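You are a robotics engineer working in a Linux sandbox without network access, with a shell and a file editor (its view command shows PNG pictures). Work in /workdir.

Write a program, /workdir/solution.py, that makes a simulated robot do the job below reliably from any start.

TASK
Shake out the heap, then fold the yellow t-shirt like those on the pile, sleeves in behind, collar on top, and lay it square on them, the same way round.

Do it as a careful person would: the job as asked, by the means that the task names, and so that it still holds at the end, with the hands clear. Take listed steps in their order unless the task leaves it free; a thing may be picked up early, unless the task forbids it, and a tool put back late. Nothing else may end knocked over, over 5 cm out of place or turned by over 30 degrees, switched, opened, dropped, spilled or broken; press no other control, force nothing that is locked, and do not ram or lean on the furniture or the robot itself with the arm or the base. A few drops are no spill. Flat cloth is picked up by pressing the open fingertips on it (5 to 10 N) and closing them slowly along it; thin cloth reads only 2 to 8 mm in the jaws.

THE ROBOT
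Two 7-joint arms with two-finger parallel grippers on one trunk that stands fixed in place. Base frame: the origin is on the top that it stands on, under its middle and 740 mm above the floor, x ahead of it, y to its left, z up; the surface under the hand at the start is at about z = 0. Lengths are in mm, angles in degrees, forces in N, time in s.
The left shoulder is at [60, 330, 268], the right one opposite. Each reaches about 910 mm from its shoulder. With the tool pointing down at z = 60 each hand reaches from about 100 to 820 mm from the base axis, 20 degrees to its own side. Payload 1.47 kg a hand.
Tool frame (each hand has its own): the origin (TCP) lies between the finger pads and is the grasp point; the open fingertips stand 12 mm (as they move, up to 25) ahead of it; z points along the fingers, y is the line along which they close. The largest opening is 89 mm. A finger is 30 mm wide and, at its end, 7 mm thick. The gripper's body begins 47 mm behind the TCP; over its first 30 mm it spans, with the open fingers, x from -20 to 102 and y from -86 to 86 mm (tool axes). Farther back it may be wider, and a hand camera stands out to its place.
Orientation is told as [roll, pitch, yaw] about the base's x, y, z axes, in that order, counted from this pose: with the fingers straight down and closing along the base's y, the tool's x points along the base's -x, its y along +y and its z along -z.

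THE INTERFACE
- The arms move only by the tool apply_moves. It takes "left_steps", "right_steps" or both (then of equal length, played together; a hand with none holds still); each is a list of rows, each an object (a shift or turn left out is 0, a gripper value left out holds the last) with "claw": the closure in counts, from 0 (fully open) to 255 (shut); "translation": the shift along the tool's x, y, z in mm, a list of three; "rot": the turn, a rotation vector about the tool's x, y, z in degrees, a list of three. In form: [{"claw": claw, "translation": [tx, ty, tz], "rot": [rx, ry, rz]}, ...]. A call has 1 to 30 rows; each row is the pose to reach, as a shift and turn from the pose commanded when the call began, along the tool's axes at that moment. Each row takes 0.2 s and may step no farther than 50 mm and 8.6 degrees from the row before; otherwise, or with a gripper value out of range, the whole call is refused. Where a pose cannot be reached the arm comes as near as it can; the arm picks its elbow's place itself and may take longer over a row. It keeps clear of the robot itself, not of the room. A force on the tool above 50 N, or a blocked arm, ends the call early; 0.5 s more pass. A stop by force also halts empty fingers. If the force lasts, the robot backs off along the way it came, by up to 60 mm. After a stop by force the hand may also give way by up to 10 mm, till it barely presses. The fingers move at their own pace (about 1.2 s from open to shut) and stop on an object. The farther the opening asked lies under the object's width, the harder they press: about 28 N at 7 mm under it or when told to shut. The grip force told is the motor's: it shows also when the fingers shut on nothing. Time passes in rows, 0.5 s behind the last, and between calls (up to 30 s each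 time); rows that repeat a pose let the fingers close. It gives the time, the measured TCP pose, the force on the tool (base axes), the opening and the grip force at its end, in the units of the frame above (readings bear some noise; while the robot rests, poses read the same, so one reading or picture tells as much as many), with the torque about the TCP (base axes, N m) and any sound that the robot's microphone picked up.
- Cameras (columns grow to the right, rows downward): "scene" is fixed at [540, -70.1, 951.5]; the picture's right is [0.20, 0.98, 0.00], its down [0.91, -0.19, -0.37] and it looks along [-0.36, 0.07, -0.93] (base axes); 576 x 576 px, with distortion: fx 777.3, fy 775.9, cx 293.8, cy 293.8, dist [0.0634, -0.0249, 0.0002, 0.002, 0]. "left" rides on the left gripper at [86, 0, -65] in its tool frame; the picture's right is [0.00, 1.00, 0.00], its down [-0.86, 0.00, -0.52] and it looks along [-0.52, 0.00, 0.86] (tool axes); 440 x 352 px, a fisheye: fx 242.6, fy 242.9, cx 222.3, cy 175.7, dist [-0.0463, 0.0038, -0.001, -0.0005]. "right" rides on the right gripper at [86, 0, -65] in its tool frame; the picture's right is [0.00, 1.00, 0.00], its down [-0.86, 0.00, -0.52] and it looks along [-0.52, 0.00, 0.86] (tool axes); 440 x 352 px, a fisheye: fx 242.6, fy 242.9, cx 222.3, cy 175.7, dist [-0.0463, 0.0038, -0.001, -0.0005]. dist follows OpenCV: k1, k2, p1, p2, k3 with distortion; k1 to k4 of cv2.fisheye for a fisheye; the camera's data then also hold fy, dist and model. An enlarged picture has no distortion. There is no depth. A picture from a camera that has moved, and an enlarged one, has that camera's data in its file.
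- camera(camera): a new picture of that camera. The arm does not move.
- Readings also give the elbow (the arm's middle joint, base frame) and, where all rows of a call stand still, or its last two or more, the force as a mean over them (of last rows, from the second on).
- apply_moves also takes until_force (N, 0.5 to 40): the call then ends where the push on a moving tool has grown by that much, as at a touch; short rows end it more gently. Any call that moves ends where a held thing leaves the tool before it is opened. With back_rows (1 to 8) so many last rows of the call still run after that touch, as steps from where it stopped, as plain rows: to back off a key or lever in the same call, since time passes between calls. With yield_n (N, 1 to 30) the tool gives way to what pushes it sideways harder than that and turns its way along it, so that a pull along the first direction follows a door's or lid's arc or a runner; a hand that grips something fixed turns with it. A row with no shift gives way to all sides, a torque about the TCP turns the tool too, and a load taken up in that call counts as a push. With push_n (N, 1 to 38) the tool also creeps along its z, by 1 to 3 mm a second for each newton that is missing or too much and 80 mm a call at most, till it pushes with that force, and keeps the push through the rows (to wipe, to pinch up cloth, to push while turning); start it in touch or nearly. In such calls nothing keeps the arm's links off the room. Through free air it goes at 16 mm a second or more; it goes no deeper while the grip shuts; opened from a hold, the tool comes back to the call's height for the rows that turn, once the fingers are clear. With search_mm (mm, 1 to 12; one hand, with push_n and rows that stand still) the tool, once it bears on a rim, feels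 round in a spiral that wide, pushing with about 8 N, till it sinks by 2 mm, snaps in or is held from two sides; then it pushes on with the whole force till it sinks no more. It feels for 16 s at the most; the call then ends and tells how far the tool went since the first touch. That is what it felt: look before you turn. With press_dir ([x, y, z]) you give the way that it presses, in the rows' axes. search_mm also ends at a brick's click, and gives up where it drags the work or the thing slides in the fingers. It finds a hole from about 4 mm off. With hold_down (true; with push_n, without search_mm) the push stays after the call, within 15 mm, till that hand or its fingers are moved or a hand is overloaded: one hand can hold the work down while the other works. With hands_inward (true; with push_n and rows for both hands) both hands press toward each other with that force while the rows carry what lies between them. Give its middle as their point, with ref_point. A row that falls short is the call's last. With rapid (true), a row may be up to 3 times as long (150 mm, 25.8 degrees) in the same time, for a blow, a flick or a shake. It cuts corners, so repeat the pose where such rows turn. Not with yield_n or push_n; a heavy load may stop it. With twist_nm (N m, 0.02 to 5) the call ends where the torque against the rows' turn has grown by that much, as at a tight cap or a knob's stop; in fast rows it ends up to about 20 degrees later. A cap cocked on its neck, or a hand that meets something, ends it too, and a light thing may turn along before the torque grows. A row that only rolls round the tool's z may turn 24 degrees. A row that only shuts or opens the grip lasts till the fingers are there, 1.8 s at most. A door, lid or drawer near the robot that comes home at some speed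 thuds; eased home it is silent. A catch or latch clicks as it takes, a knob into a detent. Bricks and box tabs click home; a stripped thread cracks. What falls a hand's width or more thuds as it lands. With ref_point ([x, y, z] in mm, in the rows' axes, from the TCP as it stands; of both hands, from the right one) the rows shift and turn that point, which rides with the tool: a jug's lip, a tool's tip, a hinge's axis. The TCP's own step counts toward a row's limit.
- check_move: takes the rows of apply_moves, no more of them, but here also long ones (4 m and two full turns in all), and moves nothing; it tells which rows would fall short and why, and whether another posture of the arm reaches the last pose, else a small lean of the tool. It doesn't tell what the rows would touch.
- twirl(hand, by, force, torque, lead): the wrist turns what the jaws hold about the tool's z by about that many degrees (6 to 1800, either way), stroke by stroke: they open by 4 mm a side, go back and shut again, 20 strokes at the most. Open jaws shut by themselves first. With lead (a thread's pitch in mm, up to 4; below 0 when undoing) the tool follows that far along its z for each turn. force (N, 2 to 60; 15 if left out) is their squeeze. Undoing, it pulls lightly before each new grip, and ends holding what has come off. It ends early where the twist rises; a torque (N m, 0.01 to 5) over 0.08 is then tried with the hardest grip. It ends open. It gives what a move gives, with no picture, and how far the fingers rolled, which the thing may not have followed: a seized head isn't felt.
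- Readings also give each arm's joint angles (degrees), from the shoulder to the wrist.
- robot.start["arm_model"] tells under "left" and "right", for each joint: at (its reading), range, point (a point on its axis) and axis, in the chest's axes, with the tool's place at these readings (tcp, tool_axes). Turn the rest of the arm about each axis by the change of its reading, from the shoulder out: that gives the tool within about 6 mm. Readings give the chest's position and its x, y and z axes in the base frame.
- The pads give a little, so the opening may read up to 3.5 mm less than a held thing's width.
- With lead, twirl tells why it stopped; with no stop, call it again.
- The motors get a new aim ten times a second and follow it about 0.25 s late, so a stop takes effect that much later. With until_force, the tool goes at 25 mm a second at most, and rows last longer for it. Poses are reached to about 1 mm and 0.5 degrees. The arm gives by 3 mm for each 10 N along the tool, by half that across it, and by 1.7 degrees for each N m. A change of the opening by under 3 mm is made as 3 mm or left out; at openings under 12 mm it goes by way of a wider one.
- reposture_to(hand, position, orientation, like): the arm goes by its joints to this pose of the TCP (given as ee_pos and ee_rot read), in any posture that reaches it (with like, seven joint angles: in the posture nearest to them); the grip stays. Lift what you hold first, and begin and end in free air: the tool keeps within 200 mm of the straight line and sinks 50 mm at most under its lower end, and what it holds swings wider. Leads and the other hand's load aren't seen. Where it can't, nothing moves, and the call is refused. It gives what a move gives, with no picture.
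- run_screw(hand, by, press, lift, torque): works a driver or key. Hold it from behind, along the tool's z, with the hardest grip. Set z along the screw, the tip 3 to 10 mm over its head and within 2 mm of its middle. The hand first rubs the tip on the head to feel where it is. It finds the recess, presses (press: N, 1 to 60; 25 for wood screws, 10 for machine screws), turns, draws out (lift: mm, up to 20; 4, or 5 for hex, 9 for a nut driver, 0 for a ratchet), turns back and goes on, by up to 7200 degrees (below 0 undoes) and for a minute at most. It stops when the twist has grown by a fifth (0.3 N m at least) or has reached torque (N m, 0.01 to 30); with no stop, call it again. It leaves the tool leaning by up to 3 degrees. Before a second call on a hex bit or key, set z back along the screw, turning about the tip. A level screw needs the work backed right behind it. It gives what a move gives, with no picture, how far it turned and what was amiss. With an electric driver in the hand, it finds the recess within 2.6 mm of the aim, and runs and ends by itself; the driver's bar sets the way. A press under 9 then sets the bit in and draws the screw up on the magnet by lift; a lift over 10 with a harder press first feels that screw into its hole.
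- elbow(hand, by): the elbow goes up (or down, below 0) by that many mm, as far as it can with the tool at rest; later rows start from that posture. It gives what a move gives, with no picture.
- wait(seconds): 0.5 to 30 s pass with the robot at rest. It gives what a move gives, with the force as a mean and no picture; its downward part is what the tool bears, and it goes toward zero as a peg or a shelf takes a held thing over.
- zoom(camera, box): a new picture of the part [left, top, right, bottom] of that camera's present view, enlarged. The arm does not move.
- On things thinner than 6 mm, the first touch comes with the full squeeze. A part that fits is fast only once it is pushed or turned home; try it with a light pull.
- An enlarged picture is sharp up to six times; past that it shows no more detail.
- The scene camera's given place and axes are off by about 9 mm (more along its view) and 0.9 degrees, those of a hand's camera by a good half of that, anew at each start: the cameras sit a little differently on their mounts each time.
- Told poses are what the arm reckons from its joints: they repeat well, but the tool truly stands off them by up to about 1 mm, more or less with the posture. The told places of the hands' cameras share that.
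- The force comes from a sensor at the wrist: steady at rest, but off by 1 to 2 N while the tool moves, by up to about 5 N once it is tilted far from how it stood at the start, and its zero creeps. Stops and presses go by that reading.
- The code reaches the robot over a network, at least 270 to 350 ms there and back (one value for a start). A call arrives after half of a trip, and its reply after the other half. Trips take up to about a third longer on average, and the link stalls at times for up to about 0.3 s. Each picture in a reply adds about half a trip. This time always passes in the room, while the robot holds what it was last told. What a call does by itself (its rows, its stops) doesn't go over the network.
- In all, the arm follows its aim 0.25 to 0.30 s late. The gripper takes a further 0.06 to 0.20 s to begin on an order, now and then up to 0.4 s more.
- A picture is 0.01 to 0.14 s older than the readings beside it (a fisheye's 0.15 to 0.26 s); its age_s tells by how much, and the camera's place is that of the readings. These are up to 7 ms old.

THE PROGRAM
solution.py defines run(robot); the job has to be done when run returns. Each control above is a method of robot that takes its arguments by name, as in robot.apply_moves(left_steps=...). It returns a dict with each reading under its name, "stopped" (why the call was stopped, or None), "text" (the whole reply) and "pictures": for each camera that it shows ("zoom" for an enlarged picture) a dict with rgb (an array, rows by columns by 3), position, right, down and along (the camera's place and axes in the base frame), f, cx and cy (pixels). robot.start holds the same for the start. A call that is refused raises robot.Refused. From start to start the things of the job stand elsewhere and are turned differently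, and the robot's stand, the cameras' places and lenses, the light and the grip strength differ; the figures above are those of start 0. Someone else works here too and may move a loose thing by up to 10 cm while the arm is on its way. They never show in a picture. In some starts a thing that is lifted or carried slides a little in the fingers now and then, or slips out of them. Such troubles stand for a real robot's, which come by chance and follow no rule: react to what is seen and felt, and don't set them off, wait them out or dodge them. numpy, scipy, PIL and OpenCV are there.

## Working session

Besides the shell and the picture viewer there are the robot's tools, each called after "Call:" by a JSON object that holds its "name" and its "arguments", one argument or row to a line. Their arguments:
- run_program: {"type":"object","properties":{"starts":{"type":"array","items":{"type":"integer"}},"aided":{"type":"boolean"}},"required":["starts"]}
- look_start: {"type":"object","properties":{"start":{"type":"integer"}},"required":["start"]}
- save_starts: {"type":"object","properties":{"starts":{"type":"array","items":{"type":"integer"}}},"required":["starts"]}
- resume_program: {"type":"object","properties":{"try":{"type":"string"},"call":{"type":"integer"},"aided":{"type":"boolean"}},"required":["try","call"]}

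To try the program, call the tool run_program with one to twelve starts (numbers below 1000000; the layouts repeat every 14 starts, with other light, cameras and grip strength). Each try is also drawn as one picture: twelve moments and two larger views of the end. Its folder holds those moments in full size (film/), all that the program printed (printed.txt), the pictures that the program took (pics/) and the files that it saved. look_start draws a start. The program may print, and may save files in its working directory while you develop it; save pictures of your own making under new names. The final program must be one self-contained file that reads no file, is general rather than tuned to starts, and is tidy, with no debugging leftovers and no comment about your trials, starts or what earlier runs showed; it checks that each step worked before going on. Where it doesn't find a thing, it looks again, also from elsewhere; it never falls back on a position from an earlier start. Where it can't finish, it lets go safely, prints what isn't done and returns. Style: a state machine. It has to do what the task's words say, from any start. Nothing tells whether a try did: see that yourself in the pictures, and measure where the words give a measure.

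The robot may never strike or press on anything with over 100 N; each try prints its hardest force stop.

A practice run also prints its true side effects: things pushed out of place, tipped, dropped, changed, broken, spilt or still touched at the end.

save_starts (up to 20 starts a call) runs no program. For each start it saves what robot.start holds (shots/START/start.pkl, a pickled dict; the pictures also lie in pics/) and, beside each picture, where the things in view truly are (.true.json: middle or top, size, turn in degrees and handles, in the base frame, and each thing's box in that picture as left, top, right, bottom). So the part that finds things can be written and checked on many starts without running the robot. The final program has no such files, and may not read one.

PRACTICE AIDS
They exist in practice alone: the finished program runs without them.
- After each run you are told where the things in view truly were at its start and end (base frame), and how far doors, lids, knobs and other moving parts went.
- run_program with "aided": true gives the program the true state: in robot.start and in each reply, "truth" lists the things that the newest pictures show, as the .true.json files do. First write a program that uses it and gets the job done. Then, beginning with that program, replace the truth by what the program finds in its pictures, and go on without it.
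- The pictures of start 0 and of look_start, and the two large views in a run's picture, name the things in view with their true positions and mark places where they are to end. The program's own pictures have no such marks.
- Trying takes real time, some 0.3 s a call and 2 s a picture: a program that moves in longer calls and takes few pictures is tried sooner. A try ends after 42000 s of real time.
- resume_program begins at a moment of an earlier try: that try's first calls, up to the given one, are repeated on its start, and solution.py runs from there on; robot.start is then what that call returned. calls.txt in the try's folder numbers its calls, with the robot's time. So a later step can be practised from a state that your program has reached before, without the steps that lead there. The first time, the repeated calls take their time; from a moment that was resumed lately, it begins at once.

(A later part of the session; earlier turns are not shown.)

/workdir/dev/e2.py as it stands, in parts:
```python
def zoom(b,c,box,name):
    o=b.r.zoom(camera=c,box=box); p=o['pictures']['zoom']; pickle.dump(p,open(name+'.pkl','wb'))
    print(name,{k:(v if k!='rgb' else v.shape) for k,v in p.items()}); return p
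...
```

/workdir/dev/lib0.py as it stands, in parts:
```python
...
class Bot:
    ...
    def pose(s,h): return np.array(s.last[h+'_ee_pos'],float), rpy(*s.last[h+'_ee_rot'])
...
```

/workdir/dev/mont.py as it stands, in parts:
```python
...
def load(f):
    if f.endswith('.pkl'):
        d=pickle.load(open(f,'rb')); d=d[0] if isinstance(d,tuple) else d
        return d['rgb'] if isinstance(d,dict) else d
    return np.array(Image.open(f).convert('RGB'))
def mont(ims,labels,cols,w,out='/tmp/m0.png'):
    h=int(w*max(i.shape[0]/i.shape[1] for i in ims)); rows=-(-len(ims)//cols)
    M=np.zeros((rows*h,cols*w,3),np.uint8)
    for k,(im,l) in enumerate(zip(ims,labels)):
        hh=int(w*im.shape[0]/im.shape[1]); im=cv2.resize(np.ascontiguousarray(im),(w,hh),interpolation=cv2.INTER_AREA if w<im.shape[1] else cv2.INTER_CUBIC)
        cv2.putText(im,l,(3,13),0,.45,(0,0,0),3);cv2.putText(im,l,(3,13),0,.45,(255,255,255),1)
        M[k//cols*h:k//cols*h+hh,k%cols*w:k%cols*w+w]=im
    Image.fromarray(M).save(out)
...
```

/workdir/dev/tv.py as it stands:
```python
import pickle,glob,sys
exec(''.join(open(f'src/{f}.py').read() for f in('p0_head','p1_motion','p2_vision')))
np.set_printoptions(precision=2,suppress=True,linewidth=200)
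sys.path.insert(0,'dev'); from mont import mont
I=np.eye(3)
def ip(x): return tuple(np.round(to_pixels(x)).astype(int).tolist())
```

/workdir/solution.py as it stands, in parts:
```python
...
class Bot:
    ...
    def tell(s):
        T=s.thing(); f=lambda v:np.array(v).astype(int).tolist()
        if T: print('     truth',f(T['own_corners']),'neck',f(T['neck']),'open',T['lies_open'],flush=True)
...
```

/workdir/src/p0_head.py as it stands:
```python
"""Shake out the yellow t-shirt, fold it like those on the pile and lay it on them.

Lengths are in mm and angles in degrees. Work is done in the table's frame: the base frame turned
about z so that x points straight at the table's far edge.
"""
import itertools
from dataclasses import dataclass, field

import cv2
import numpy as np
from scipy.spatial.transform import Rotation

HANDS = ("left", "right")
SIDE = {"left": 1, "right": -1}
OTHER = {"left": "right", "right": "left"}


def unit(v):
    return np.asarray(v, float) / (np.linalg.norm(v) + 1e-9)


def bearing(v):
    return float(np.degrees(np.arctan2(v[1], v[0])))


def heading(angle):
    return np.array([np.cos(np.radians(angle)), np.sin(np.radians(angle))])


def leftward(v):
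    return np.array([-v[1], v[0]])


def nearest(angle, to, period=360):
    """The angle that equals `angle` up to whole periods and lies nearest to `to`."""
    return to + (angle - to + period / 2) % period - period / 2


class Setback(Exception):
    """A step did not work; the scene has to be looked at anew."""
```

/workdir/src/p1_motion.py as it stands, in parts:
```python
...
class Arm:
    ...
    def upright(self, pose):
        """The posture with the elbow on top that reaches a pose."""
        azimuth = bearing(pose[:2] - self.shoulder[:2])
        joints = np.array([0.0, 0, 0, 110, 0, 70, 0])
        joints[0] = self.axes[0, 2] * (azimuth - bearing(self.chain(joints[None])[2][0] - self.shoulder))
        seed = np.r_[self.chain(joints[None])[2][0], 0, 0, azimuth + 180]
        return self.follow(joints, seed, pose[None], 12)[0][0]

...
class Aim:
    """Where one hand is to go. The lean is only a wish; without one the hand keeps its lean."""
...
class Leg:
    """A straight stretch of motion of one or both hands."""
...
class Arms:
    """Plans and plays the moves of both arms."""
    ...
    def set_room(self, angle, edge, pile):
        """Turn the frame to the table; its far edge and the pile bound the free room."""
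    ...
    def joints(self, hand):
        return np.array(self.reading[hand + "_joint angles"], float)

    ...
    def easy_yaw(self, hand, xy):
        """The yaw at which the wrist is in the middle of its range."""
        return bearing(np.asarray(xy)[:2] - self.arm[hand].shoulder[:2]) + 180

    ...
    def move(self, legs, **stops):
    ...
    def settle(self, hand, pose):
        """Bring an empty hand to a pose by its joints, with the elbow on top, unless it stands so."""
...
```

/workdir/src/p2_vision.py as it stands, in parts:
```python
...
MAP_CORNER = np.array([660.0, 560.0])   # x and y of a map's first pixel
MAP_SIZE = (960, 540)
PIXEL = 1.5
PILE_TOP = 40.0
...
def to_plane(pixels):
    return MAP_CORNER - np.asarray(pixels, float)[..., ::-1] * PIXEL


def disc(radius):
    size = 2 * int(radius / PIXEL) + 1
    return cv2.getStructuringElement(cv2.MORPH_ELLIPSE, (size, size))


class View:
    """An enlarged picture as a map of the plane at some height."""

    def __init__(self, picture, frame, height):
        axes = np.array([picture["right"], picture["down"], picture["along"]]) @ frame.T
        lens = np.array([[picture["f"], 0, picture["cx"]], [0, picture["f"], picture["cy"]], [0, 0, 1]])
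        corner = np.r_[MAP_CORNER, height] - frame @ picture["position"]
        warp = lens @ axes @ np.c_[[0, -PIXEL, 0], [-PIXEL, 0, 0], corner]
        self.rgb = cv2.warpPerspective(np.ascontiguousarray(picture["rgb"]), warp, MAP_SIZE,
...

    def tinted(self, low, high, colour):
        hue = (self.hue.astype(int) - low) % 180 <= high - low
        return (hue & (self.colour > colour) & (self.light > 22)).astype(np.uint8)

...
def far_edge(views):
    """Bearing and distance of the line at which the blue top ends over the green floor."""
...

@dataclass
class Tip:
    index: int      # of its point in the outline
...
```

View /tmp/m0.png

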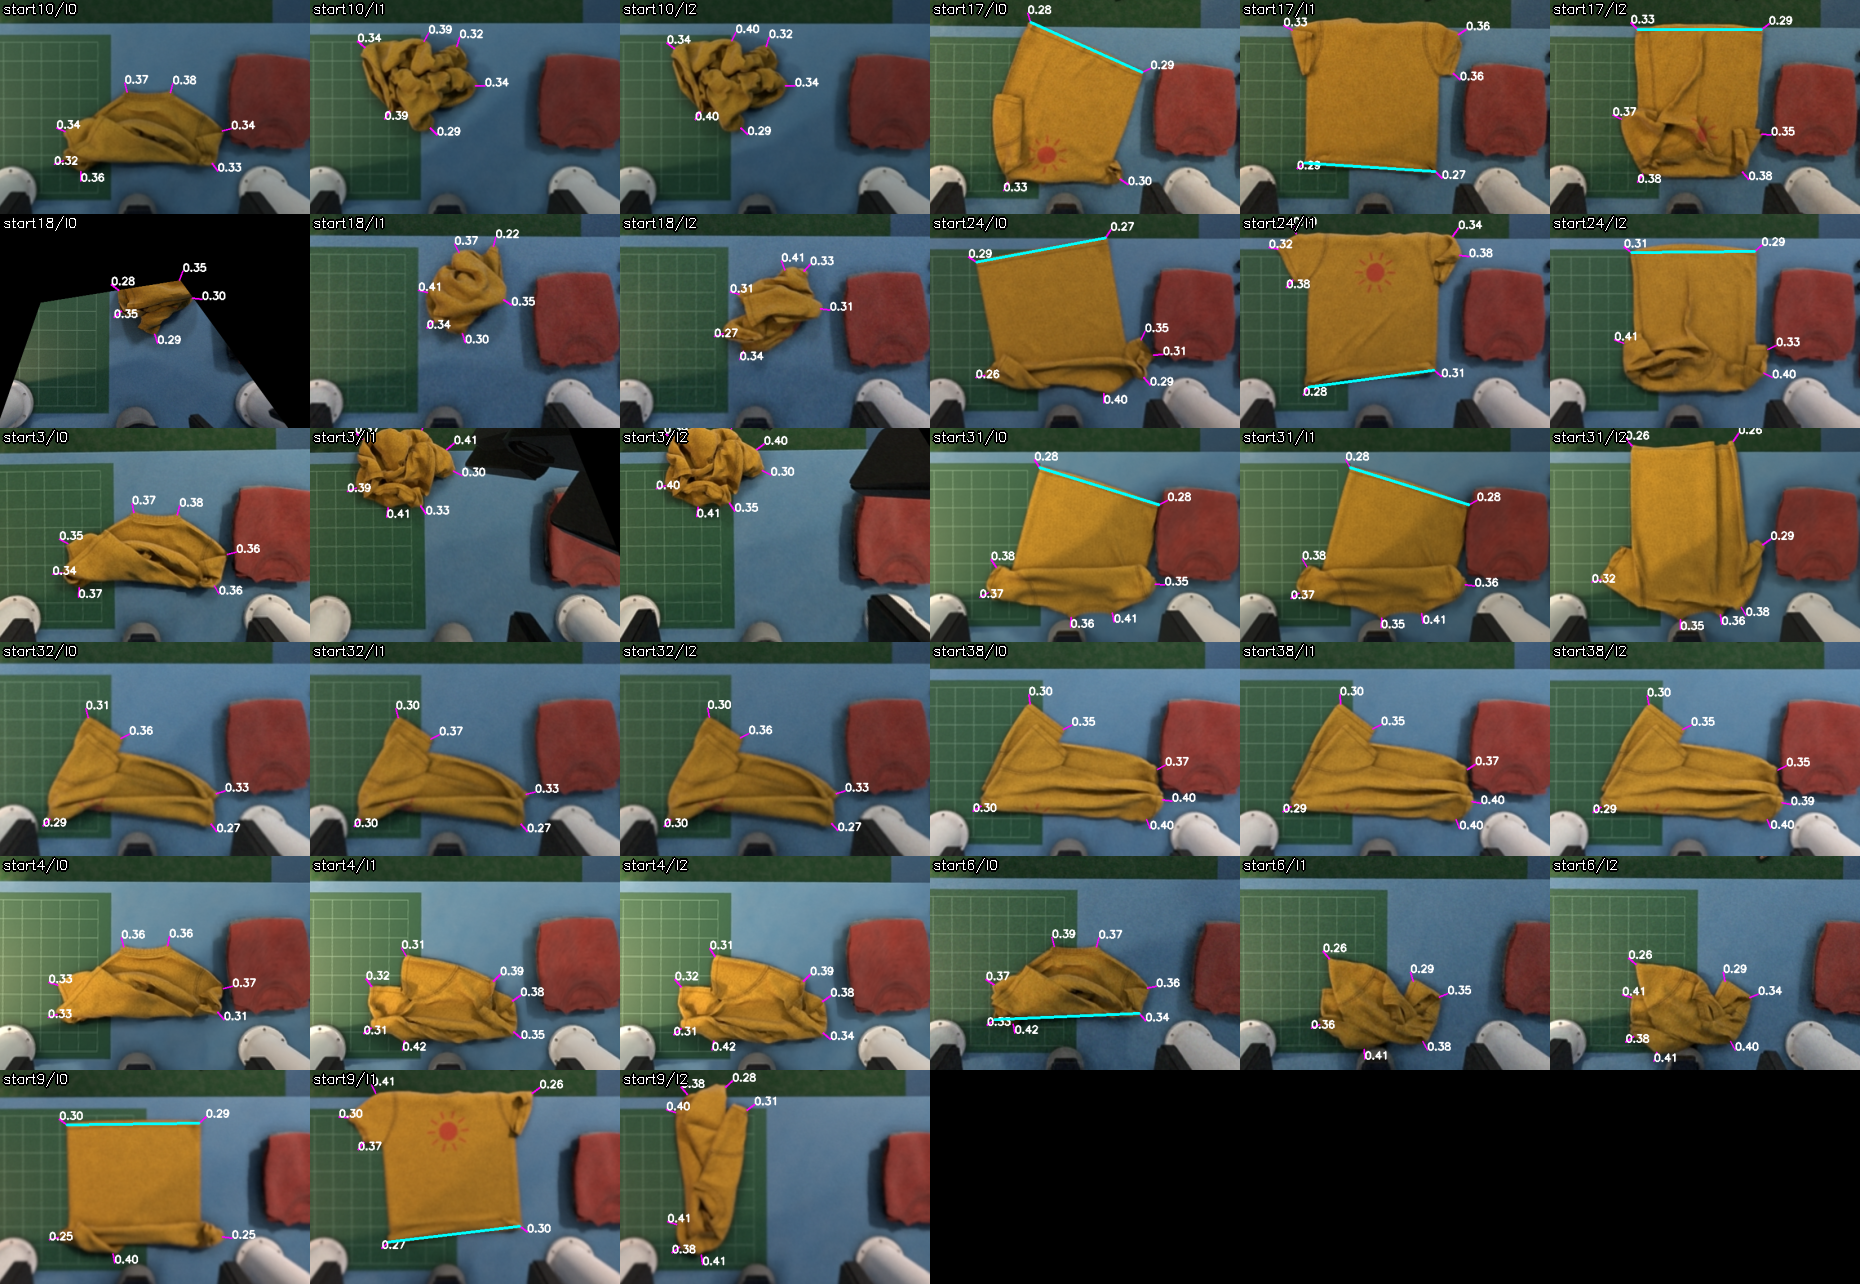

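```bash
cd /workdir && python3 - <<'E'
exec(open('dev/tv.py').read())
p,l,T=pickle.load(open('runs/008_start9/l1.pkl','rb')); print({k:(v if k!='rgb' else v.shape) for k,v in p.items()})
E
python3 - <<'E'
import re
s=open('/workdir/src/p2_vision.py').read()
old=s[s.index('class View:'):s.index('    def tinted')]
new='''def plane_to_picture(picture, frame, height):
    """The homography from a map's pixels to those of an enlarged picture."""
    axes = np.array([picture["right"], picture["down"], picture["along"]]) @ frame.T
    lens = np.array([[picture["f"], 0, picture["cx"]], [0, picture["f"], picture["cy"]], [0, 0, 1]])
    corner = np.r_[MAP_CORNER, height] - frame @ picture["position"]
    return lens @ axes @ np.c_[[0, -PIXEL, 0], [-PIXEL, 0, 0], corner]


def remounted(picture, error):
    """A picture's camera data set right by the turn and shift of the camera on its mount."""
    axes = np.array([picture["right"], picture["down"], picture["along"]])
    right, down, along = Rotation.from_rotvec(error[:3], degrees=True).as_matrix() @ axes
    return {**picture, "right": right, "down": down, "along": along,
            "position": picture["position"] + error[3:] @ axes}


class View:
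    """An enlarged picture as a map of the plane at some height."""

    def __init__(self, picture, frame, height):
        self.rgb = cv2.warpPerspective(
            np.ascontiguousarray(picture["rgb"]), plane_to_picture(picture, frame, height), MAP_SIZE,
            flags=cv2.INTER_LINEAR | cv2.WARP_INVERSE_MAP)
        self.hue, self.colour, self.light = cv2.split(
            cv2.cvtColor(cv2.GaussianBlur(self.rgb, (3, 3), 0), cv2.COLOR_RGB2HSV))

'''
s=s.replace(old,new)
s=s.replace('''@dataclass
class Tip:''','''def mount_errors(shots, frame, edge):
    """How each hand's camera sits on its mount: the errors with which all maps of the table agree."""
    spread = np.array([0.6, 0.6, 0.6, 4.0, 4.0, 4.0])
    ahead = to_plane(np.c_[np.zeros(MAP_SIZE[1]), np.arange(MAP_SIZE[1])])[:, :1]
    errors = {hand: np.zeros(6) for hand in HANDS}

    def marks(picture, blur):
        """Where the top is blue and where it bears light lines, and where it is bare enough to tell."""
        view = View(picture, frame, 0)
        blue, green = view.tinted(86, 125, 30), view.tinted(36, 85, 20)
        bare = cv2.erode(cv2.morphologyEx(blue | green, cv2.MORPH_CLOSE, disc(3)), disc(6))
        bare = (bare * (ahead > -20) * (ahead < edge + 40)).astype(np.float32)
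        light = np.log(view.light + np.float32(8))
        lines = np.clip(8 * (light - cv2.medianBlur(light, 5)), 0, 1) * (ahead < edge - 12)
        layers = np.dstack([blue * bare, lines * bare, bare]).astype(np.float32)
        layers = cv2.GaussianBlur(layers, (0, 0), blur / PIXEL)
        return layers[..., :2] / (layers[..., 2:] + 1e-4), layers[..., 2] > 0.7

    for blur in (14, 14, 8, 8, 4, 4, 2.5, 2.5, 2.5):
        step = max(2, int(blur / PIXEL / 1.5))
        rows, columns = np.mgrid[0:MAP_SIZE[1]:step, 0:MAP_SIZE[0]:step]
        pixels = np.stack([columns, rows], -1).astype(float)
        maps = []
        for hand, raw in shots:
            picture = remounted(raw, errors[hand])
            values, seen = marks(picture, blur)
            down, across = (slope[::step, ::step] for slope in np.gradient(values, axis=(0, 1)))
            back = np.linalg.inv(plane_to_picture(picture, frame, 0))
            change = np.zeros(rows.shape + (2, 12), np.float32)
            for k, nudge in enumerate(np.diag(spread)):
                moved = back @ plane_to_picture(remounted(raw, errors[hand] + nudge), frame, 0)
                flow = cv2.perspectiveTransform(pixels, moved) - pixels
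                change[..., 6 * HANDS.index(hand) + k] = across * flow[..., :1] + down * flow[..., 1:]
            maps.append((values[::step, ::step], seen[::step, ::step], change))
        slopes, misfits = [], []
        for (values, seen, change), (values2, seen2, change2) in itertools.combinations(maps, 2):
            both = seen & seen2
            slopes.append((change[both] - change2[both]).reshape(-1, 12))
            misfits.append((values[both] - values2[both]).ravel())
        slopes, misfits = np.vstack(slopes), np.concatenate(misfits)
        weighted = slopes.T * (4 / (1 + (misfits / 0.25) ** 2))
        now = np.concatenate([errors[hand] / spread for hand in HANDS])
        now -= np.linalg.solve(weighted @ slopes + np.eye(12), weighted @ misfits + now)
        errors = {"left": now[:6] * spread, "right": now[6:] * spread}
    return errors


@dataclass
class Tip:''')
open('/workdir/src/p2_vision.py','w').write(s)
E
cat > /workdir/dev/e8.py <<'E'
import os,sys,pickle
def run(robot):
    sys.stdout=open('log.txt','w',buffering=1); np.set_printoptions(precision=1,suppress=True,linewidth=200)
    A=Arms(robot); BOX=[60,0,380,270]
    def shot(h):
        o=robot.zoom(camera=h,box=BOX); return o['pictures']['zoom']
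    def st(h,p):
        ok=A.settle(h,np.array(p,float)); print('settle',h,ok,A.reading['time_s'],A.pose[h],A.joints(h),A.arm[h].upright(np.array(p,float)),A.reading['stopped'])
    print(A.pose,[A.joints(h) for h in HANDS])
    st('right',[400,-360,330,0,0,180]); st('left',[290,10,440,15,0,180])
    raw=[('left',shot('left')),('right',shot('right'))]
    ang,E=far_edge([View(p,A.frame,0) for h,p in raw]); A.set_room(ang,E,None)
    pile=View(raw[1][1],A.frame,PILE_TOP).pile(); print(ang,E,pile and (pile.centre,pile.size))
    pc=pile.centre if pile else np.array([280,-500]); A.set_room(ang,E,pc)
    C=max(pc[1]+360,min(0,A.arm['left'].shoulder[1]-360)); print('C',C)
    x=E-170
    try:
        for l in [Leg({'left':Aim((x,C+130),330,270,(0,15))}),Leg({'left':Aim((x,C+40),260,100,(0,-12))})]:
            A.move([l]); raw.append(('left',shot('left'))); print(A.reading['time_s'],A.pose,A.joints('left'))
        A.move([Leg({'left':Aim((x+100,C+400),330,150)})])
        for l in [Leg({'right':Aim((x,C-30),380,250,(5,14))}),Leg({'right':Aim((x,C-30),300,160,(12,-4))}),Leg({'right':Aim(pc+[30,0],360,A.easy_yaw('right',pc),(8,0))})]:
            A.move([l]); raw.append(('right',shot('right'))); print(A.reading['time_s'],A.pose,A.joints('right'))
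    except Setback as e: print('setback',e)
    pickle.dump((raw,ang,E,robot.start.get('truth')),open('cal.pkl','wb'))
E
cd /workdir && cat src/p0_head.py src/p1_motion.py src/p2_vision.py dev/e8.py > solution.py && python3 -c "import solution"
```

```text
{'position': array([350.8,   7.8, 547.6]), 'right': array([-0., -1., -0.]), 'down': array([-0.96,  0.  ,  0.28]), 'along': array([-0.28,  0.01, -0.96]), 'f': 197.5, 'cx': 225.2, 'cy': 291.0, 'age_s': 0.167, 'rgb': (440, 440, 3)}
```

Call:
{"name": "run_program", "arguments": {
  "starts": [0,1,3,7,8,10,11,12,18,32,6,24],
  "aided": true
}}

```text
start 0: the program ran to its end; ended at 37 s after 15 calls; force stops 0; side effects: none; picture: runs/010_start0/film.png
truly, at the start (base frame, mm): yellow t-shirt middle [383.0, -8.0, 30.0], its own corners (two of the hem, then the upper outer ends) [[449.0, 39.0, 2.0], [368.0, 19.0, 4.0], [325.0, 56.0, 1.0], [487.0, -22.0, 1.0]], the middle of its top edge [301.0, -69.0, 9.0], 18% lying open; folded red t-shirt middle [475.0, -272.0, 31.0], turned 140.0 degrees; folded grey t-shirt middle [479.0, -277.0, 10.0], turned 138.0 degrees; black thumb nut middle [671.0, -287.0, 7.0], turned 45.0 degrees; black thumb nut middle [713.0, -244.0, 7.0], turned 45.0 degrees; spare sealer middle [705.0, -469.0, 56.0], turned 135.0 degrees; jaw cover middle [769.0, -405.0, 21.0], turned 135.0 degrees; burnt element middle [800.0, -374.0, 19.0], turned 135.0 degrees; new element middle [831.0, -343.0, 19.0], turned 135.0 degrees; strip rest middle [800.0, -374.0, 8.0], turned 135.0 degrees; scrap tray middle [613.0, -533.0, 13.0], turned 135.0 degrees
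truly, at the end (base frame, mm): yellow t-shirt middle [383.0, -8.0, 30.0], its own corners (two of the hem, then the upper outer ends) [[449.0, 39.0, 2.0], [368.0, 19.0, 4.0], [325.0, 56.0, 1.0], [487.0, -22.0, 1.0]], the middle of its top edge [301.0, -69.0, 9.0], 18% lying open; folded red t-shirt middle [475.0, -272.0, 31.0], turned 140.0 degrees; folded grey t-shirt middle [479.0, -277.0, 10.0], turned 138.0 degrees; black thumb nut middle [671.0, -287.0, 7.0], turned 45.0 degrees; black thumb nut middle [713.0, -244.0, 7.0], turned 45.0 degrees

start 1: the program ran to its end; ended at 34 s after 15 calls; force stops 0; side effects: none; picture: runs/010_start1/film.png
truly, at the start (base frame, mm): yellow t-shirt middle [369.0, -226.0, 30.0], its own corners (two of the hem, then the upper outer ends) [[445.0, -251.0, 2.0], [382.0, -198.0, 4.0], [386.0, -141.0, 1.0], [418.0, -319.0, 1.0]], the middle of its top edge [271.0, -195.0, 9.0], 18% lying open; folded red t-shirt middle [256.0, -484.0, 31.0], turned 87.0 degrees; black thumb nut middle [432.0, -627.0, 7.0], turned 0.0 degrees; black thumb nut middle [372.0, -627.0, 7.0], turned 0.0 degrees; folded grey t-shirt middle [259.0, -485.0, 10.0], turned 84.0 degrees; jaw cover middle [358.0, -780.0, 21.0], turned 90.0 degrees; burnt element middle [402.0, -780.0, 19.0], turned 90.0 degrees; new element middle [446.0, -780.0, 19.0], turned 90.0 degrees; strip rest middle [402.0, -780.0, 8.0], turned 90.0 degrees; spare sealer middle [267.0, -780.0, 56.0], turned 90.0 degrees
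truly, at the end (base frame, mm): yellow t-shirt middle [369.0, -226.0, 30.0], its own corners (two of the hem, then the upper outer ends) [[445.0, -251.0, 2.0], [382.0, -198.0, 4.0], [386.0, -141.0, 1.0], [418.0, -319.0, 1.0]], the middle of its top edge [271.0, -195.0, 9.0], 18% lying open; folded red t-shirt middle [256.0, -484.0, 31.0], turned 87.0 degrees; folded grey t-shirt middle [259.0, -485.0, 10.0], turned 84.0 degrees; white sample pot middle [437.0, 545.0, 20.0], turned 90.0 degrees; red sample pot middle [352.0, 545.0, 20.0], turned 90.0 degrees; black thumb nut middle [372.0, -627.0, 7.0], turned 0.0 degrees; black thumb nut middle [432.0, -627.0, 7.0], turned 0.0 degrees; green sample pot middle [352.0, 635.0, 20.0], turned 90.0 degrees

start 3: the program ran to its end; ended at 34 s after 15 calls; force stops 0; side effects: none; picture: runs/010_start3/film.png
truly, at the start (base frame, mm): yellow t-shirt middle [359.0, -59.0, 30.0], its own corners (two of the hem, then the upper outer ends) [[440.0, -55.0, 2.0], [361.0, -28.0, 4.0], [345.0, 27.0, 1.0], [439.0, -127.0, 1.0]], the middle of its top edge [257.0, -65.0, 9.0], 18% lying open; folded red t-shirt middle [281.0, -333.0, 31.0], turned 89.0 degrees; folded grey t-shirt middle [284.0, -336.0, 10.0], turned 87.0 degrees; black thumb nut middle [372.0, -477.0, 7.0], turned 0.0 degrees; black thumb nut middle [432.0, -477.0, 7.0], turned 0.0 degrees
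truly, at the end (base frame, mm): yellow t-shirt middle [359.0, -59.0, 30.0], its own corners (two of the hem, then the upper outer ends) [[440.0, -55.0, 2.0], [361.0, -28.0, 4.0], [345.0, 27.0, 1.0], [439.0, -127.0, 1.0]], the middle of its top edge [257.0, -65.0, 9.0], 18% lying open; folded red t-shirt middle [281.0, -333.0, 31.0], turned 89.0 degrees; folded grey t-shirt middle [284.0, -336.0, 10.0], turned 87.0 degrees; black thumb nut middle [372.0, -477.0, 7.0], turned 0.0 degrees; black thumb nut middle [432.0, -477.0, 7.0], turned 0.0 degrees; white sample pot middle [437.0, 695.0, 20.0], turned 90.0 degrees; red sample pot middle [352.0, 695.0, 20.0], turned 90.0 degrees

start 7: the program ran to its end; ended at 36 s after 15 calls; force stops 0; side effects: none; picture: runs/010_start7/film.png
truly, at the start (base frame, mm): yellow t-shirt middle [311.0, -318.0, 30.0], its own corners (two of the hem, then the upper outer ends) [[392.0, -326.0, 2.0], [318.0, -288.0, 4.0], [309.0, -232.0, 1.0], [381.0, -397.0, 1.0]], the middle of its top edge [210.0, -311.0, 9.0], 18% lying open; folded red t-shirt middle [172.0, -569.0, 31.0], turned 98.0 degrees; folded grey t-shirt middle [172.0, -578.0, 10.0], turned 95.0 degrees; black thumb nut middle [382.0, -727.0, 7.0], turned 0.0 degrees; black thumb nut middle [322.0, -727.0, 7.0], turned 0.0 degrees
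truly, at the end (base frame, mm): yellow t-shirt middle [311.0, -318.0, 30.0], its own corners (two of the hem, then the upper outer ends) [[392.0, -326.0, 2.0], [318.0, -288.0, 4.0], [309.0, -232.0, 1.0], [381.0, -397.0, 1.0]], the middle of its top edge [210.0, -311.0, 9.0], 18% lying open; white sample pot middle [387.0, 445.0, 20.0], turned 90.0 degrees; red sample pot middle [302.0, 445.0, 20.0], turned 90.0 degrees; folded red t-shirt middle [172.0, -569.0, 31.0], turned 98.0 degrees; folded grey t-shirt middle [172.0, -578.0, 10.0], turned 95.0 degrees; green sample pot middle [302.0, 535.0, 20.0], turned 90.0 degrees; orange sample pot middle [382.0, 625.0, 20.0], turned 90.0 degrees; black thumb nut middle [322.0, -727.0, 7.0], turned 0.0 degrees; yellow sample pot middle [297.0, 625.0, 20.0], turned 90.0 degrees; black thumb nut middle [382.0, -727.0, 7.0], turned 0.0 degrees

start 8: the program ran to its end; ended at 35 s after 15 calls; force stops 0; side effects: none; picture: runs/010_start8/film.png
truly, at the start (base frame, mm): yellow t-shirt middle [269.0, -308.0, 30.0], its own corners (two of the hem, then the upper outer ends) [[341.0, -344.0, 2.0], [286.0, -282.0, 4.0], [298.0, -227.0, 1.0], [305.0, -407.0, 1.0]], the middle of its top edge [177.0, -263.0, 9.0], 18% lying open; folded red t-shirt middle [198.0, -584.0, 31.0], turned 89.0 degrees; folded grey t-shirt middle [201.0, -586.0, 10.0], turned 86.0 degrees
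truly, at the end (base frame, mm): yellow t-shirt middle [269.0, -308.0, 30.0], its own corners (two of the hem, then the upper outer ends) [[341.0, -344.0, 2.0], [286.0, -282.0, 4.0], [298.0, -227.0, 1.0], [305.0, -407.0, 1.0]], the middle of its top edge [177.0, -263.0, 9.0], 18% lying open; white sample pot middle [387.0, 445.0, 20.0], turned 90.0 degrees; folded red t-shirt middle [198.0, -584.0, 31.0], turned 89.0 degrees; red sample pot middle [302.0, 445.0, 20.0], turned 90.0 degrees; folded grey t-shirt middle [201.0, -586.0, 10.0], turned 86.0 degrees; green sample pot middle [302.0, 535.0, 20.0], turned 90.0 degrees; black thumb nut middle [322.0, -727.0, 7.0], turned 0.0 degrees; orange sample pot middle [382.0, 625.0, 20.0], turned 90.0 degrees; black thumb nut middle [382.0, -727.0, 7.0], turned 0.0 degrees

start 10: the program ran to its end; ended at 35 s after 15 calls; force stops 0; side effects: none; picture: runs/010_start10/film.png
truly, at the start (base frame, mm): yellow t-shirt middle [344.0, -24.0, 30.0], its own corners (two of the hem, then the upper outer ends) [[425.0, -24.0, 2.0], [348.0, 7.0, 4.0], [335.0, 62.0, 1.0], [420.0, -97.0, 1.0]], the middle of its top edge [242.0, -25.0, 9.0], 18% lying open; folded red t-shirt middle [296.0, -334.0, 31.0], turned 89.0 degrees; folded grey t-shirt middle [298.0, -336.0, 10.0], turned 86.0 degrees; black thumb nut middle [372.0, -477.0, 7.0], turned 0.0 degrees; black thumb nut middle [432.0, -477.0, 7.0], turned 0.0 degrees
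truly, at the end (base frame, mm): yellow t-shirt middle [344.0, -24.0, 30.0], its own corners (two of the hem, then the upper outer ends) [[425.0, -24.0, 2.0], [348.0, 7.0, 4.0], [335.0, 62.0, 1.0], [420.0, -97.0, 1.0]], the middle of its top edge [242.0, -25.0, 9.0], 18% lying open; folded red t-shirt middle [296.0, -334.0, 31.0], turned 89.0 degrees; folded grey t-shirt middle [298.0, -336.0, 10.0], turned 86.0 degrees; black thumb nut middle [372.0, -477.0, 7.0], turned 0.0 degrees; black thumb nut middle [432.0, -477.0, 7.0], turned 0.0 degrees; white sample pot middle [437.0, 695.0, 20.0], turned 90.0 degrees; red sample pot middle [352.0, 695.0, 20.0], turned 90.0 degrees

start 11: the program ran to its end; ended at 35 s after 15 calls; force stops 0; side effects: none; picture: runs/010_start11/film.png
truly, at the start (base frame, mm): yellow t-shirt middle [303.0, -295.0, 30.0], its own corners (two of the hem, then the upper outer ends) [[384.0, -302.0, 2.0], [310.0, -265.0, 4.0], [300.0, -209.0, 1.0], [374.0, -373.0, 1.0]], the middle of its top edge [202.0, -289.0, 9.0], 18% lying open; folded red t-shirt middle [216.0, -575.0, 31.0], turned 94.0 degrees; folded grey t-shirt middle [216.0, -581.0, 10.0], turned 92.0 degrees; black thumb nut middle [382.0, -727.0, 7.0], turned 0.0 degrees; black thumb nut middle [322.0, -727.0, 7.0], turned 0.0 degrees
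truly, at the end (base frame, mm): yellow t-shirt middle [303.0, -295.0, 30.0], its own corners (two of the hem, then the upper outer ends) [[384.0, -302.0, 2.0], [310.0, -265.0, 4.0], [300.0, -209.0, 1.0], [374.0, -373.0, 1.0]], the middle of its top edge [202.0, -289.0, 9.0], 18% lying open; white sample pot middle [387.0, 445.0, 20.0], turned 90.0 degrees; red sample pot middle [302.0, 445.0, 20.0], turned 90.0 degrees; folded red t-shirt middle [216.0, -575.0, 31.0], turned 94.0 degrees; folded grey t-shirt middle [216.0, -581.0, 10.0], turned 92.0 degrees; green sample pot middle [302.0, 535.0, 20.0], turned 90.0 degrees; black thumb nut middle [322.0, -727.0, 7.0], turned 0.0 degrees; orange sample pot middle [382.0, 625.0, 20.0], turned 90.0 degrees; black thumb nut middle [382.0, -727.0, 7.0], turned 0.0 degrees

start 12: the program ran to its end; ended at 34 s after 15 calls; force stops 0; side effects: none; picture: runs/010_start12/film.png
truly, at the start (base frame, mm): yellow t-shirt middle [386.0, -54.0, 30.0], its own corners (two of the hem, then the upper outer ends) [[464.0, -74.0, 2.0], [397.0, -25.0, 4.0], [397.0, 32.0, 1.0], [441.0, -142.0, 1.0]], the middle of its top edge [286.0, -29.0, 9.0], 18% lying open; folded red t-shirt middle [320.0, -339.0, 31.0], turned 82.0 degrees; folded grey t-shirt middle [323.0, -335.0, 10.0], turned 80.0 degrees; black thumb nut middle [432.0, -477.0, 7.0], turned 0.0 degrees; black thumb nut middle [372.0, -477.0, 7.0], turned 0.0 degrees; burnt element middle [402.0, -630.0, 19.0], turned 90.0 degrees; jaw cover middle [358.0, -630.0, 21.0], turned 90.0 degrees; new element middle [446.0, -630.0, 19.0], turned 90.0 degrees; strip rest middle [402.0, -630.0, 8.0], turned 90.0 degrees; spare sealer middle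 [267.0, -630.0, 56.0], turned 90.0 degrees; scrap tray middle [157.0, -610.0, 13.0], turned 90.0 degrees
truly, at the end (base frame, mm): yellow t-shirt middle [386.0, -54.0, 30.0], its own corners (two of the hem, then the upper outer ends) [[464.0, -74.0, 2.0], [397.0, -25.0, 4.0], [397.0, 32.0, 1.0], [441.0, -142.0, 1.0]], the middle of its top edge [286.0, -29.0, 9.0], 18% lying open; folded red t-shirt middle [320.0, -339.0, 31.0], turned 82.0 degrees; folded grey t-shirt middle [323.0, -335.0, 10.0], turned 80.0 degrees; black thumb nut middle [372.0, -477.0, 7.0], turned 0.0 degrees; black thumb nut middle [432.0, -477.0, 7.0], turned 0.0 degrees; white sample pot middle [437.0, 695.0, 20.0], turned 90.0 degrees; red sample pot middle [352.0, 695.0, 20.0], turned 90.0 degrees

start 18: the program ran to its end; ended at 34 s after 15 calls; force stops 0; side effects: none; picture: runs/010_start18/film.png
truly, at the start (base frame, mm): yellow t-shirt middle [360.0, -55.0, 30.0], its own corners (two of the hem, then the upper outer ends) [[441.0, -52.0, 2.0], [363.0, -24.0, 4.0], [348.0, 31.0, 1.0], [439.0, -125.0, 1.0]], the middle of its top edge [258.0, -59.0, 9.0], 18% lying open; black thumb nut middle [432.0, -477.0, 7.0], turned 0.0 degrees; black thumb nut middle [372.0, -477.0, 7.0], turned 0.0 degrees; folded red t-shirt middle [285.0, -330.0, 31.0], turned 96.0 degrees; folded grey t-shirt middle [284.0, -338.0, 10.0], turned 94.0 degrees; new element middle [446.0, -630.0, 19.0], turned 90.0 degrees; burnt element middle [402.0, -630.0, 19.0], turned 90.0 degrees; strip rest middle [402.0, -630.0, 8.0], turned 90.0 degrees; jaw cover middle [358.0, -630.0, 21.0], turned 90.0 degrees; spare sealer middle [267.0, -630.0, 56.0], turned 90.0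 degrees
truly, at the end (base frame, mm): yellow t-shirt middle [360.0, -55.0, 30.0], its own corners (two of the hem, then the upper outer ends) [[441.0, -52.0, 2.0], [363.0, -24.0, 4.0], [348.0, 31.0, 1.0], [439.0, -125.0, 1.0]], the middle of its top edge [258.0, -59.0, 9.0], 18% lying open; folded red t-shirt middle [285.0, -330.0, 31.0], turned 96.0 degrees; folded grey t-shirt middle [284.0, -338.0, 10.0], turned 94.0 degrees; black thumb nut middle [372.0, -477.0, 7.0], turned 0.0 degrees; black thumb nut middle [432.0, -477.0, 7.0], turned 0.0 degrees; white sample pot middle [437.0, 695.0, 20.0], turned 90.0 degrees; red sample pot middle [352.0, 695.0, 20.0], turned 90.0 degrees

start 32: the program ran to its end; ended at 34 s after 15 calls; force stops 0; side effects: none; picture: runs/010_start32/film.png
truly, at the start (base frame, mm): yellow t-shirt middle [360.0, -55.0, 30.0], its own corners (two of the hem, then the upper outer ends) [[441.0, -52.0, 2.0], [363.0, -24.0, 4.0], [348.0, 31.0, 1.0], [439.0, -125.0, 1.0]], the middle of its top edge [258.0, -59.0, 9.0], 18% lying open; black thumb nut middle [432.0, -477.0, 7.0], turned 0.0 degrees; black thumb nut middle [372.0, -477.0, 7.0], turned 0.0 degrees; folded red t-shirt middle [285.0, -330.0, 31.0], turned 96.0 degrees; folded grey t-shirt middle [284.0, -338.0, 10.0], turned 94.0 degrees; new element middle [446.0, -630.0, 19.0], turned 90.0 degrees; burnt element middle [402.0, -630.0, 19.0], turned 90.0 degrees; jaw cover middle [358.0, -630.0, 21.0], turned 90.0 degrees; strip rest middle [402.0, -630.0, 8.0], turned 90.0 degrees; spare sealer middle [267.0, -630.0, 56.0], turned 90.0 degrees
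truly, at the end (base frame, mm): yellow t-shirt middle [360.0, -55.0, 30.0], its own corners (two of the hem, then the upper outer ends) [[441.0, -52.0, 2.0], [363.0, -24.0, 4.0], [348.0, 31.0, 1.0], [439.0, -125.0, 1.0]], the middle of its top edge [258.0, -59.0, 9.0], 18% lying open; folded red t-shirt middle [285.0, -330.0, 31.0], turned 96.0 degrees; folded grey t-shirt middle [284.0, -338.0, 10.0], turned 94.0 degrees; black thumb nut middle [372.0, -477.0, 7.0], turned 0.0 degrees; black thumb nut middle [432.0, -477.0, 7.0], turned 0.0 degrees

start 6: the program ran to its end; ended at 34 s after 15 calls; force stops 0; side effects: none; picture: runs/010_start6/film.png
truly, at the start (base frame, mm): yellow t-shirt middle [313.0, -166.0, 30.0], its own corners (two of the hem, then the upper outer ends) [[394.0, -167.0, 2.0], [317.0, -135.0, 4.0], [304.0, -80.0, 1.0], [389.0, -239.0, 1.0]], the middle of its top edge [211.0, -166.0, 9.0], 18% lying open; folded red t-shirt middle [264.0, -434.0, 31.0], turned 86.0 degrees; folded grey t-shirt middle [266.0, -433.0, 10.0], turned 83.0 degrees; black thumb nut middle [372.0, -577.0, 7.0], turned 0.0 degrees; black thumb nut middle [432.0, -577.0, 7.0], turned 0.0 degrees
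truly, at the end (base frame, mm): yellow t-shirt middle [313.0, -166.0, 30.0], its own corners (two of the hem, then the upper outer ends) [[394.0, -167.0, 2.0], [317.0, -135.0, 4.0], [304.0, -80.0, 1.0], [389.0, -239.0, 1.0]], the middle of its top edge [211.0, -166.0, 9.0], 18% lying open; folded red t-shirt middle [264.0, -434.0, 31.0], turned 86.0 degrees; folded grey t-shirt middle [266.0, -433.0, 10.0], turned 83.0 degrees; white sample pot middle [437.0, 595.0, 20.0], turned 90.0 degrees; black thumb nut middle [372.0, -577.0, 7.0], turned 0.0 degrees; red sample pot middle [352.0, 595.0, 20.0], turned 90.0 degrees; black thumb nut middle [432.0, -577.0, 7.0], turned 0.0 degrees

start 24: the program ran to its end; ended at 35 s after 15 calls; force stops 0; side effects: none; picture: runs/010_start24/film.png
truly, at the start (base frame, mm): yellow t-shirt middle [344.0, -24.0, 30.0], its own corners (two of the hem, then the upper outer ends) [[425.0, -24.0, 2.0], [348.0, 7.0, 4.0], [335.0, 62.0, 1.0], [420.0, -97.0, 1.0]], the middle of its top edge [242.0, -25.0, 9.0], 18% lying open; black thumb nut middle [432.0, -477.0, 7.0], turned 0.0 degrees; black thumb nut middle [372.0, -477.0, 7.0], turned 0.0 degrees; folded red t-shirt middle [296.0, -334.0, 31.0], turned 89.0 degrees; new element middle [446.0, -630.0, 19.0], turned 90.0 degrees; folded grey t-shirt middle [298.0, -336.0, 10.0], turned 86.0 degrees; burnt element middle [402.0, -630.0, 19.0], turned 90.0 degrees; jaw cover middle [358.0, -630.0, 21.0], turned 90.0 degrees; strip rest middle [402.0, -630.0, 8.0], turned 90.0 degrees; spare sealer middle [267.0, -630.0, 56.0], turned 90.0 degrees
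truly, at the end (base frame, mm): yellow t-shirt middle [344.0, -24.0, 30.0], its own corners (two of the hem, then the upper outer ends) [[425.0, -24.0, 2.0], [348.0, 7.0, 4.0], [335.0, 62.0, 1.0], [420.0, -97.0, 1.0]], the middle of its top edge [242.0, -25.0, 9.0], 18% lying open; folded red t-shirt middle [296.0, -334.0, 31.0], turned 89.0 degrees; folded grey t-shirt middle [298.0, -336.0, 10.0], turned 86.0 degrees; black thumb nut middle [372.0, -477.0, 7.0], turned 0.0 degrees; black thumb nut middle [432.0, -477.0, 7.0], turned 0.0 degrees; white sample pot middle [437.0, 695.0, 20.0], turned 90.0 degrees; red sample pot middle [352.0, 695.0, 20.0], turned 90.0 degrees
```

```bash
cd /workdir && cat runs/010_start0/log.txt runs/010_start3/log.txt | cut -c1-260; grep -h -i -E "setback|False" runs/010_*/log.txt | cut -c1-200; python3 - <<'E'
exec(open('dev/tv.py').read())
import time
for f in sorted(glob.glob('runs/010_*/cal.pkl')):
    raw,ang,E,tr=pickle.load(open(f,'rb')); F=Rotation.from_euler('z',-ang,degrees=True).as_matrix()
    t=time.time(); er=mount_errors(raw[:6],F,E); t=time.time()-t
    fx=[(h,remounted(p,er[h])) for h,p in raw]
    e=[far_edge([View(p,F,0)]) for h,p in fx[:6]]
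    T=[x for x in pickle.load(open(f'shots/{int(f.split("start")[1][:-8])%14}/pics/000_scene.true.json'.replace('pics/000_scene.true.json','start.pkl'),'rb')).get('truth',[])]
    pl=[View(p,I,PILE_TOP).pile() for p in(raw[-1][1],fx[-1][1])]
    red=[x for x in tr if x['name']=='folded red t-shirt']
    print(f[9:-8],f'{t:.1f}s',er['left'],er['right'],'E',round(E),[round(x[1]) if x else None for x in e],'pile',[p and (p.centre-red[0]['centre'][:2]).round() for p in pl] if red else [p and p.centre.round() for p in pl],pl[1] and pl[1].size.round())
E
```

```text
{'left': array([421.1, 190.4, 279.6,   0. ,   0. ,   0. ]), 'right': array([ 562.5, -257.5,  331.9,    0.1,    0. ,  360. ])} [array([  72.2,  -25.4,  -42.1,  121.8,  -17.1,   78.1, -143.3]), array([ -57.8,   24.2,   83.8,   87.2,  -24.1,   89.9, -154.6])]
settle right False 4.1 [ 445.9 -332.5  313.1   -4.1   -9.7  214.8] [-14.1 -14.5  17.4 112.7  -5.2  85.7 -31.7] [ -4.5 -26.2  -0.3 121.2  -0.1  85.   -4.8] stopped (right hand): the arm was blocked (forearm on something outside); the commanded pose is now the m
settle left True 9.2 [289.8  10.1 440.5  14.8  -0.  179.9] [ 53.  -18.6   7.8  98.8 -10.4  92.2  59.4] [ 51.7 -19.    8.8  99.7 -10.1  91.5  59.3] None
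46.106929779052734 397.7341846784788 (array([ 134.6, -529.2]), array([222.9, 199.5]))
C -169.19134521484375
15.2 {'left': array([227.7, -39.2, 330. , -16. ,   7. , 270. ]), 'right': array([  69.7, -551.8,  313.1,   -9.7,   -3.8,  168.7])} [ 22.7 -43.1   9.4 131.2  20.3 101.9 167.6]
21.3 {'left': array([ 227.7, -129.2,  260. ,    0. ,  -12. ,  100. ]), 'right': array([  69.7, -551.8,  313.1,   -9.7,   -3.8,  168.7])} [ 66.4 -43.5  -8.8 146.5 -10.3  65.5  28.5]
28.1 {'left': array([327.7, 230.8, 330. ,   0. ,   0. , 150. ]), 'right': array([ 227.7, -199.2,  380. ,   -3. ,   14. ,  250. ])} [ 11.9  -7.1  32.   94.6  17.5  95.  -71.4]
32.0 {'left': array([327.7, 230.8, 330. ,   0. ,   0. , 150. ]), 'right': array([ 227.7, -199.2,  300. ,   -4. ,    4. ,  160. ])} [  8.1  -8.7  41.4 107.2  10.2  83.3  21.3]
36.0 {'left': array([327.7, 230.8, 330. ,   0. ,   0. , 150. ]), 'right': array([ 164.6, -529.2,  360. ,    8. ,    0. ,  142.2])} [-13.2 -12.8  18.1 105.5   9.4  80.7  -4.8]
{'left': array([390.7,  27. , 309. ,   0.1,  -0.1,  -0. ]), 'right': array([ 371.1, -277.1,  315.5,    0. ,    0. ,  360. ])} [array([-33.6,  53.8, 115. , 102. , -48.5, 102.1, -98.7]), array([  72. ,  -47.2,  -39.6,  125.5,  -28. ,   93.7, -139.3])]
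settle right True 3.6 [ 399.9 -360.6  330.4    0.1   -0.2  180.1] [ -4.2 -26.4  -0.6 121.2  -0.5  85.1  -4.7] [ -4.6 -26.3  -0.3 121.2  -0.1  85.1  -4.9] None
settle left True 7.8 [290.   10.1 440.   14.8  -0.  180.2] [ 51.9 -18.7   8.6  98.9 -10.   92.1  59.4] [ 51.8 -18.9   8.8  99.6 -10.2  91.6  59.3] None
0.6275482177734375 508.43097013611754 (array([ 292.5, -334. ]), array([198., 228.]))
C 26.0
12.3 {'left': array([338.4, 156. , 330. ,   0. ,  15. , 270. ]), 'right': array([ 395.9, -364.7,  330.5,    0.1,   -0.2,  179.6])} [ 31.4 -21.2   7.7 115.9  -9.1  94.5 128.9]
18.5 {'left': array([338.4,  66. , 260. ,   0. , -12. , 100. ]), 'right': array([ 395.9, -364.7,  330.5,    0.1,   -0.2,  179.6])} [ 64.3 -28.4 -22.7 134.5  -2.4  63.6 -35.3]
25.0 {'left': array([438.4, 426. , 330. ,   0. ,   0. , 150. ]), 'right': array([338.4,  -4. , 380. ,   5. ,  14. , 250. ])} [ 23.7 -21.1  17.5 111.4  14.2  75.9 -31.5]
28.9 {'left': array([438.4, 426. , 330. ,   0. ,   0. , 150. ]), 'right': array([338.4,  -4. , 300. ,  12. ,   4. , 160. ])} [  3.9 -26.   41.  122.4  12.5  66.3  59.6]
32.8 {'left': array([438.4, 426. , 330. ,   0. ,   0. , 150. ]), 'right': array([ 322.5, -334. ,  360. ,    0. ,    0. ,  179.2])} [  4.9 -39.2  -3.1 124.8  -1.6  94.5   2.8]
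settle right False 4.1 [ 445.9 -332.5  313.1   -4.1   -9.7  214.8] [-14.1 -14.5  17.4 112.7  -5.2  85.7 -31.7] [ -4.5 -26.2  -0.3 121.2  -0.1  85.   -4.8] stopped (right hand): the arm was blocked (fo
start0 2.5s [ -0.14   0.36  -2.14  -1.76   1.45 -17.56] [  0.02  -0.19  -1.56  -1.12   5.18 -21.24] E 398 [414, None, 415, 414, 414, 413] pile [array([3., 5.]), array([ 1., -0.])] [239. 210.]
start1 2.9s [ 0.63  0.08 -0.07  2.67  4.98 -3.29] [ 0.14 -0.49  0.06  7.72 -6.16 -5.05] E 514 [505, 504, 506, 505, 505, 504] pile [array([ 6., 14.]), array([5., 1.])] [201. 229.]
start10 2.8s [ 0.02 -0.07  0.03 -0.99  3.63  5.67] [-0.01 -0.14  0.54 -1.02  6.26 -4.25] E 509 [503, 503, 504, 503, 503, 503] pile [array([9., 2.]), array([4., 2.])] [228. 201.]
start11 3.0s [ 0.55 -0.39  0.08 -2.42 -4.68 -3.61] [ 0.52 -0.18 -0.27  5.85  0.43 -3.3 ] E 455 [454, 454, 453, 453, 453, 453] pile [array([13.,  1.]), array([ 4., -1.])] [228. 203.]
start12 2.8s [ 0.02 -0.39  0.17 -4.92  0.81  1.07] [ 0.18 -0.21  0.5  -0.48 -0.34 -6.84] E 506 [505, 505, 505, 505, 506, 505] pile [array([5., 2.]), array([5., 1.])] [202. 227.]
start18 2.8s [ 0.21 -0.63  0.06  0.36  5.36  9.31] [ 0.31 -0.34  0.04  1.72 -0.69 -6.9 ] E 509 [503, 503, 503, 503, 504, 503] pile [array([5., 6.]), array([5., 2.])] [226. 200.]
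start24 3.0s [ 0.65 -0.42 -0.13  3.22  1.77 -7.08] [-0.83  0.27  0.63 -2.68  1.4   6.05] E 506 [504, 503, 503, 503, 504, 504] pile [array([-1., -3.]), array([4., 2.])] [202. 228.]
start3 3.0s [-0.15  0.82 -0.26 -1.59  4.55  7.2 ] [ 0.29  0.47  0.51  5.55  4.95 -2.09] E 508 [503, 502, 502, 503, 502, 503] pile [array([11.,  3.]), array([5., 1.])] [229. 202.]
start32 3.0s [ 0.2  -0.17  0.17 -2.    9.23  4.34] [  0.27  -0.63  -0.28  -1.13  -0.95 -13.01] E 516 [503, 503, 503, 503, 504, 503] pile [array([2., 8.]), array([5., 3.])] [227. 201.]
start6 2.7s [ 0.62 -0.2   0.5   2.86  2.64 -1.27] [ 0.08 -0.77 -0.22 -2.99 -1.   -4.29] E 509 [504, 503, 504, 503, 503, 503] pile [array([5., 5.]), array([4., 1.])] [202. 231.]
start7 2.8s [ 0.16 -0.04  0.36  5.07  2.96 -8.36] [ 0.35 -0.58 -0.45 -7.32 -5.97 -0.51] E 456 [456, 456, 457, 456, 455, 455] pile [array([-1.,  1.]), array([ 3., -2.])] [233. 206.]
start8 2.8s [ 0.17  0.52  0.24  5.7   2.47 10.28] [ 0.33 -0.52  0.63 -7.32 -3.16 -8.02] E 456 [453, 454, 454, 453, 453, 452] pile [array([-1.,  1.]), array([ 4., -1.])] [202. 230.]
```

```bash
cd /workdir && head -5 runs/010_start0/calls.txt | cut -c1-400; python3 - <<'E'
exec(open('dev/tv.py').read())
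raw,ang,E,tr=pickle.load(open('runs/010_start0/cal.pkl','rb')); F=Rotation.from_euler('z',-ang,degrees=True).as_matrix()
ims=[View(p,F,0).rgb for h,p in raw[:6]]
from PIL import Image
ims+=[np.array(Image.open(f).convert('RGB')) for f in sorted(glob.glob('runs/010_start0/film/*'))[:3]]
mont(ims,['']*9,3,620)
E
```

```text
1 4.1 s reposture_to
2 9.2 s reposture_to
3 9.7 s zoom
4 10.2 s zoom
5 15.2 s apply_moves
```

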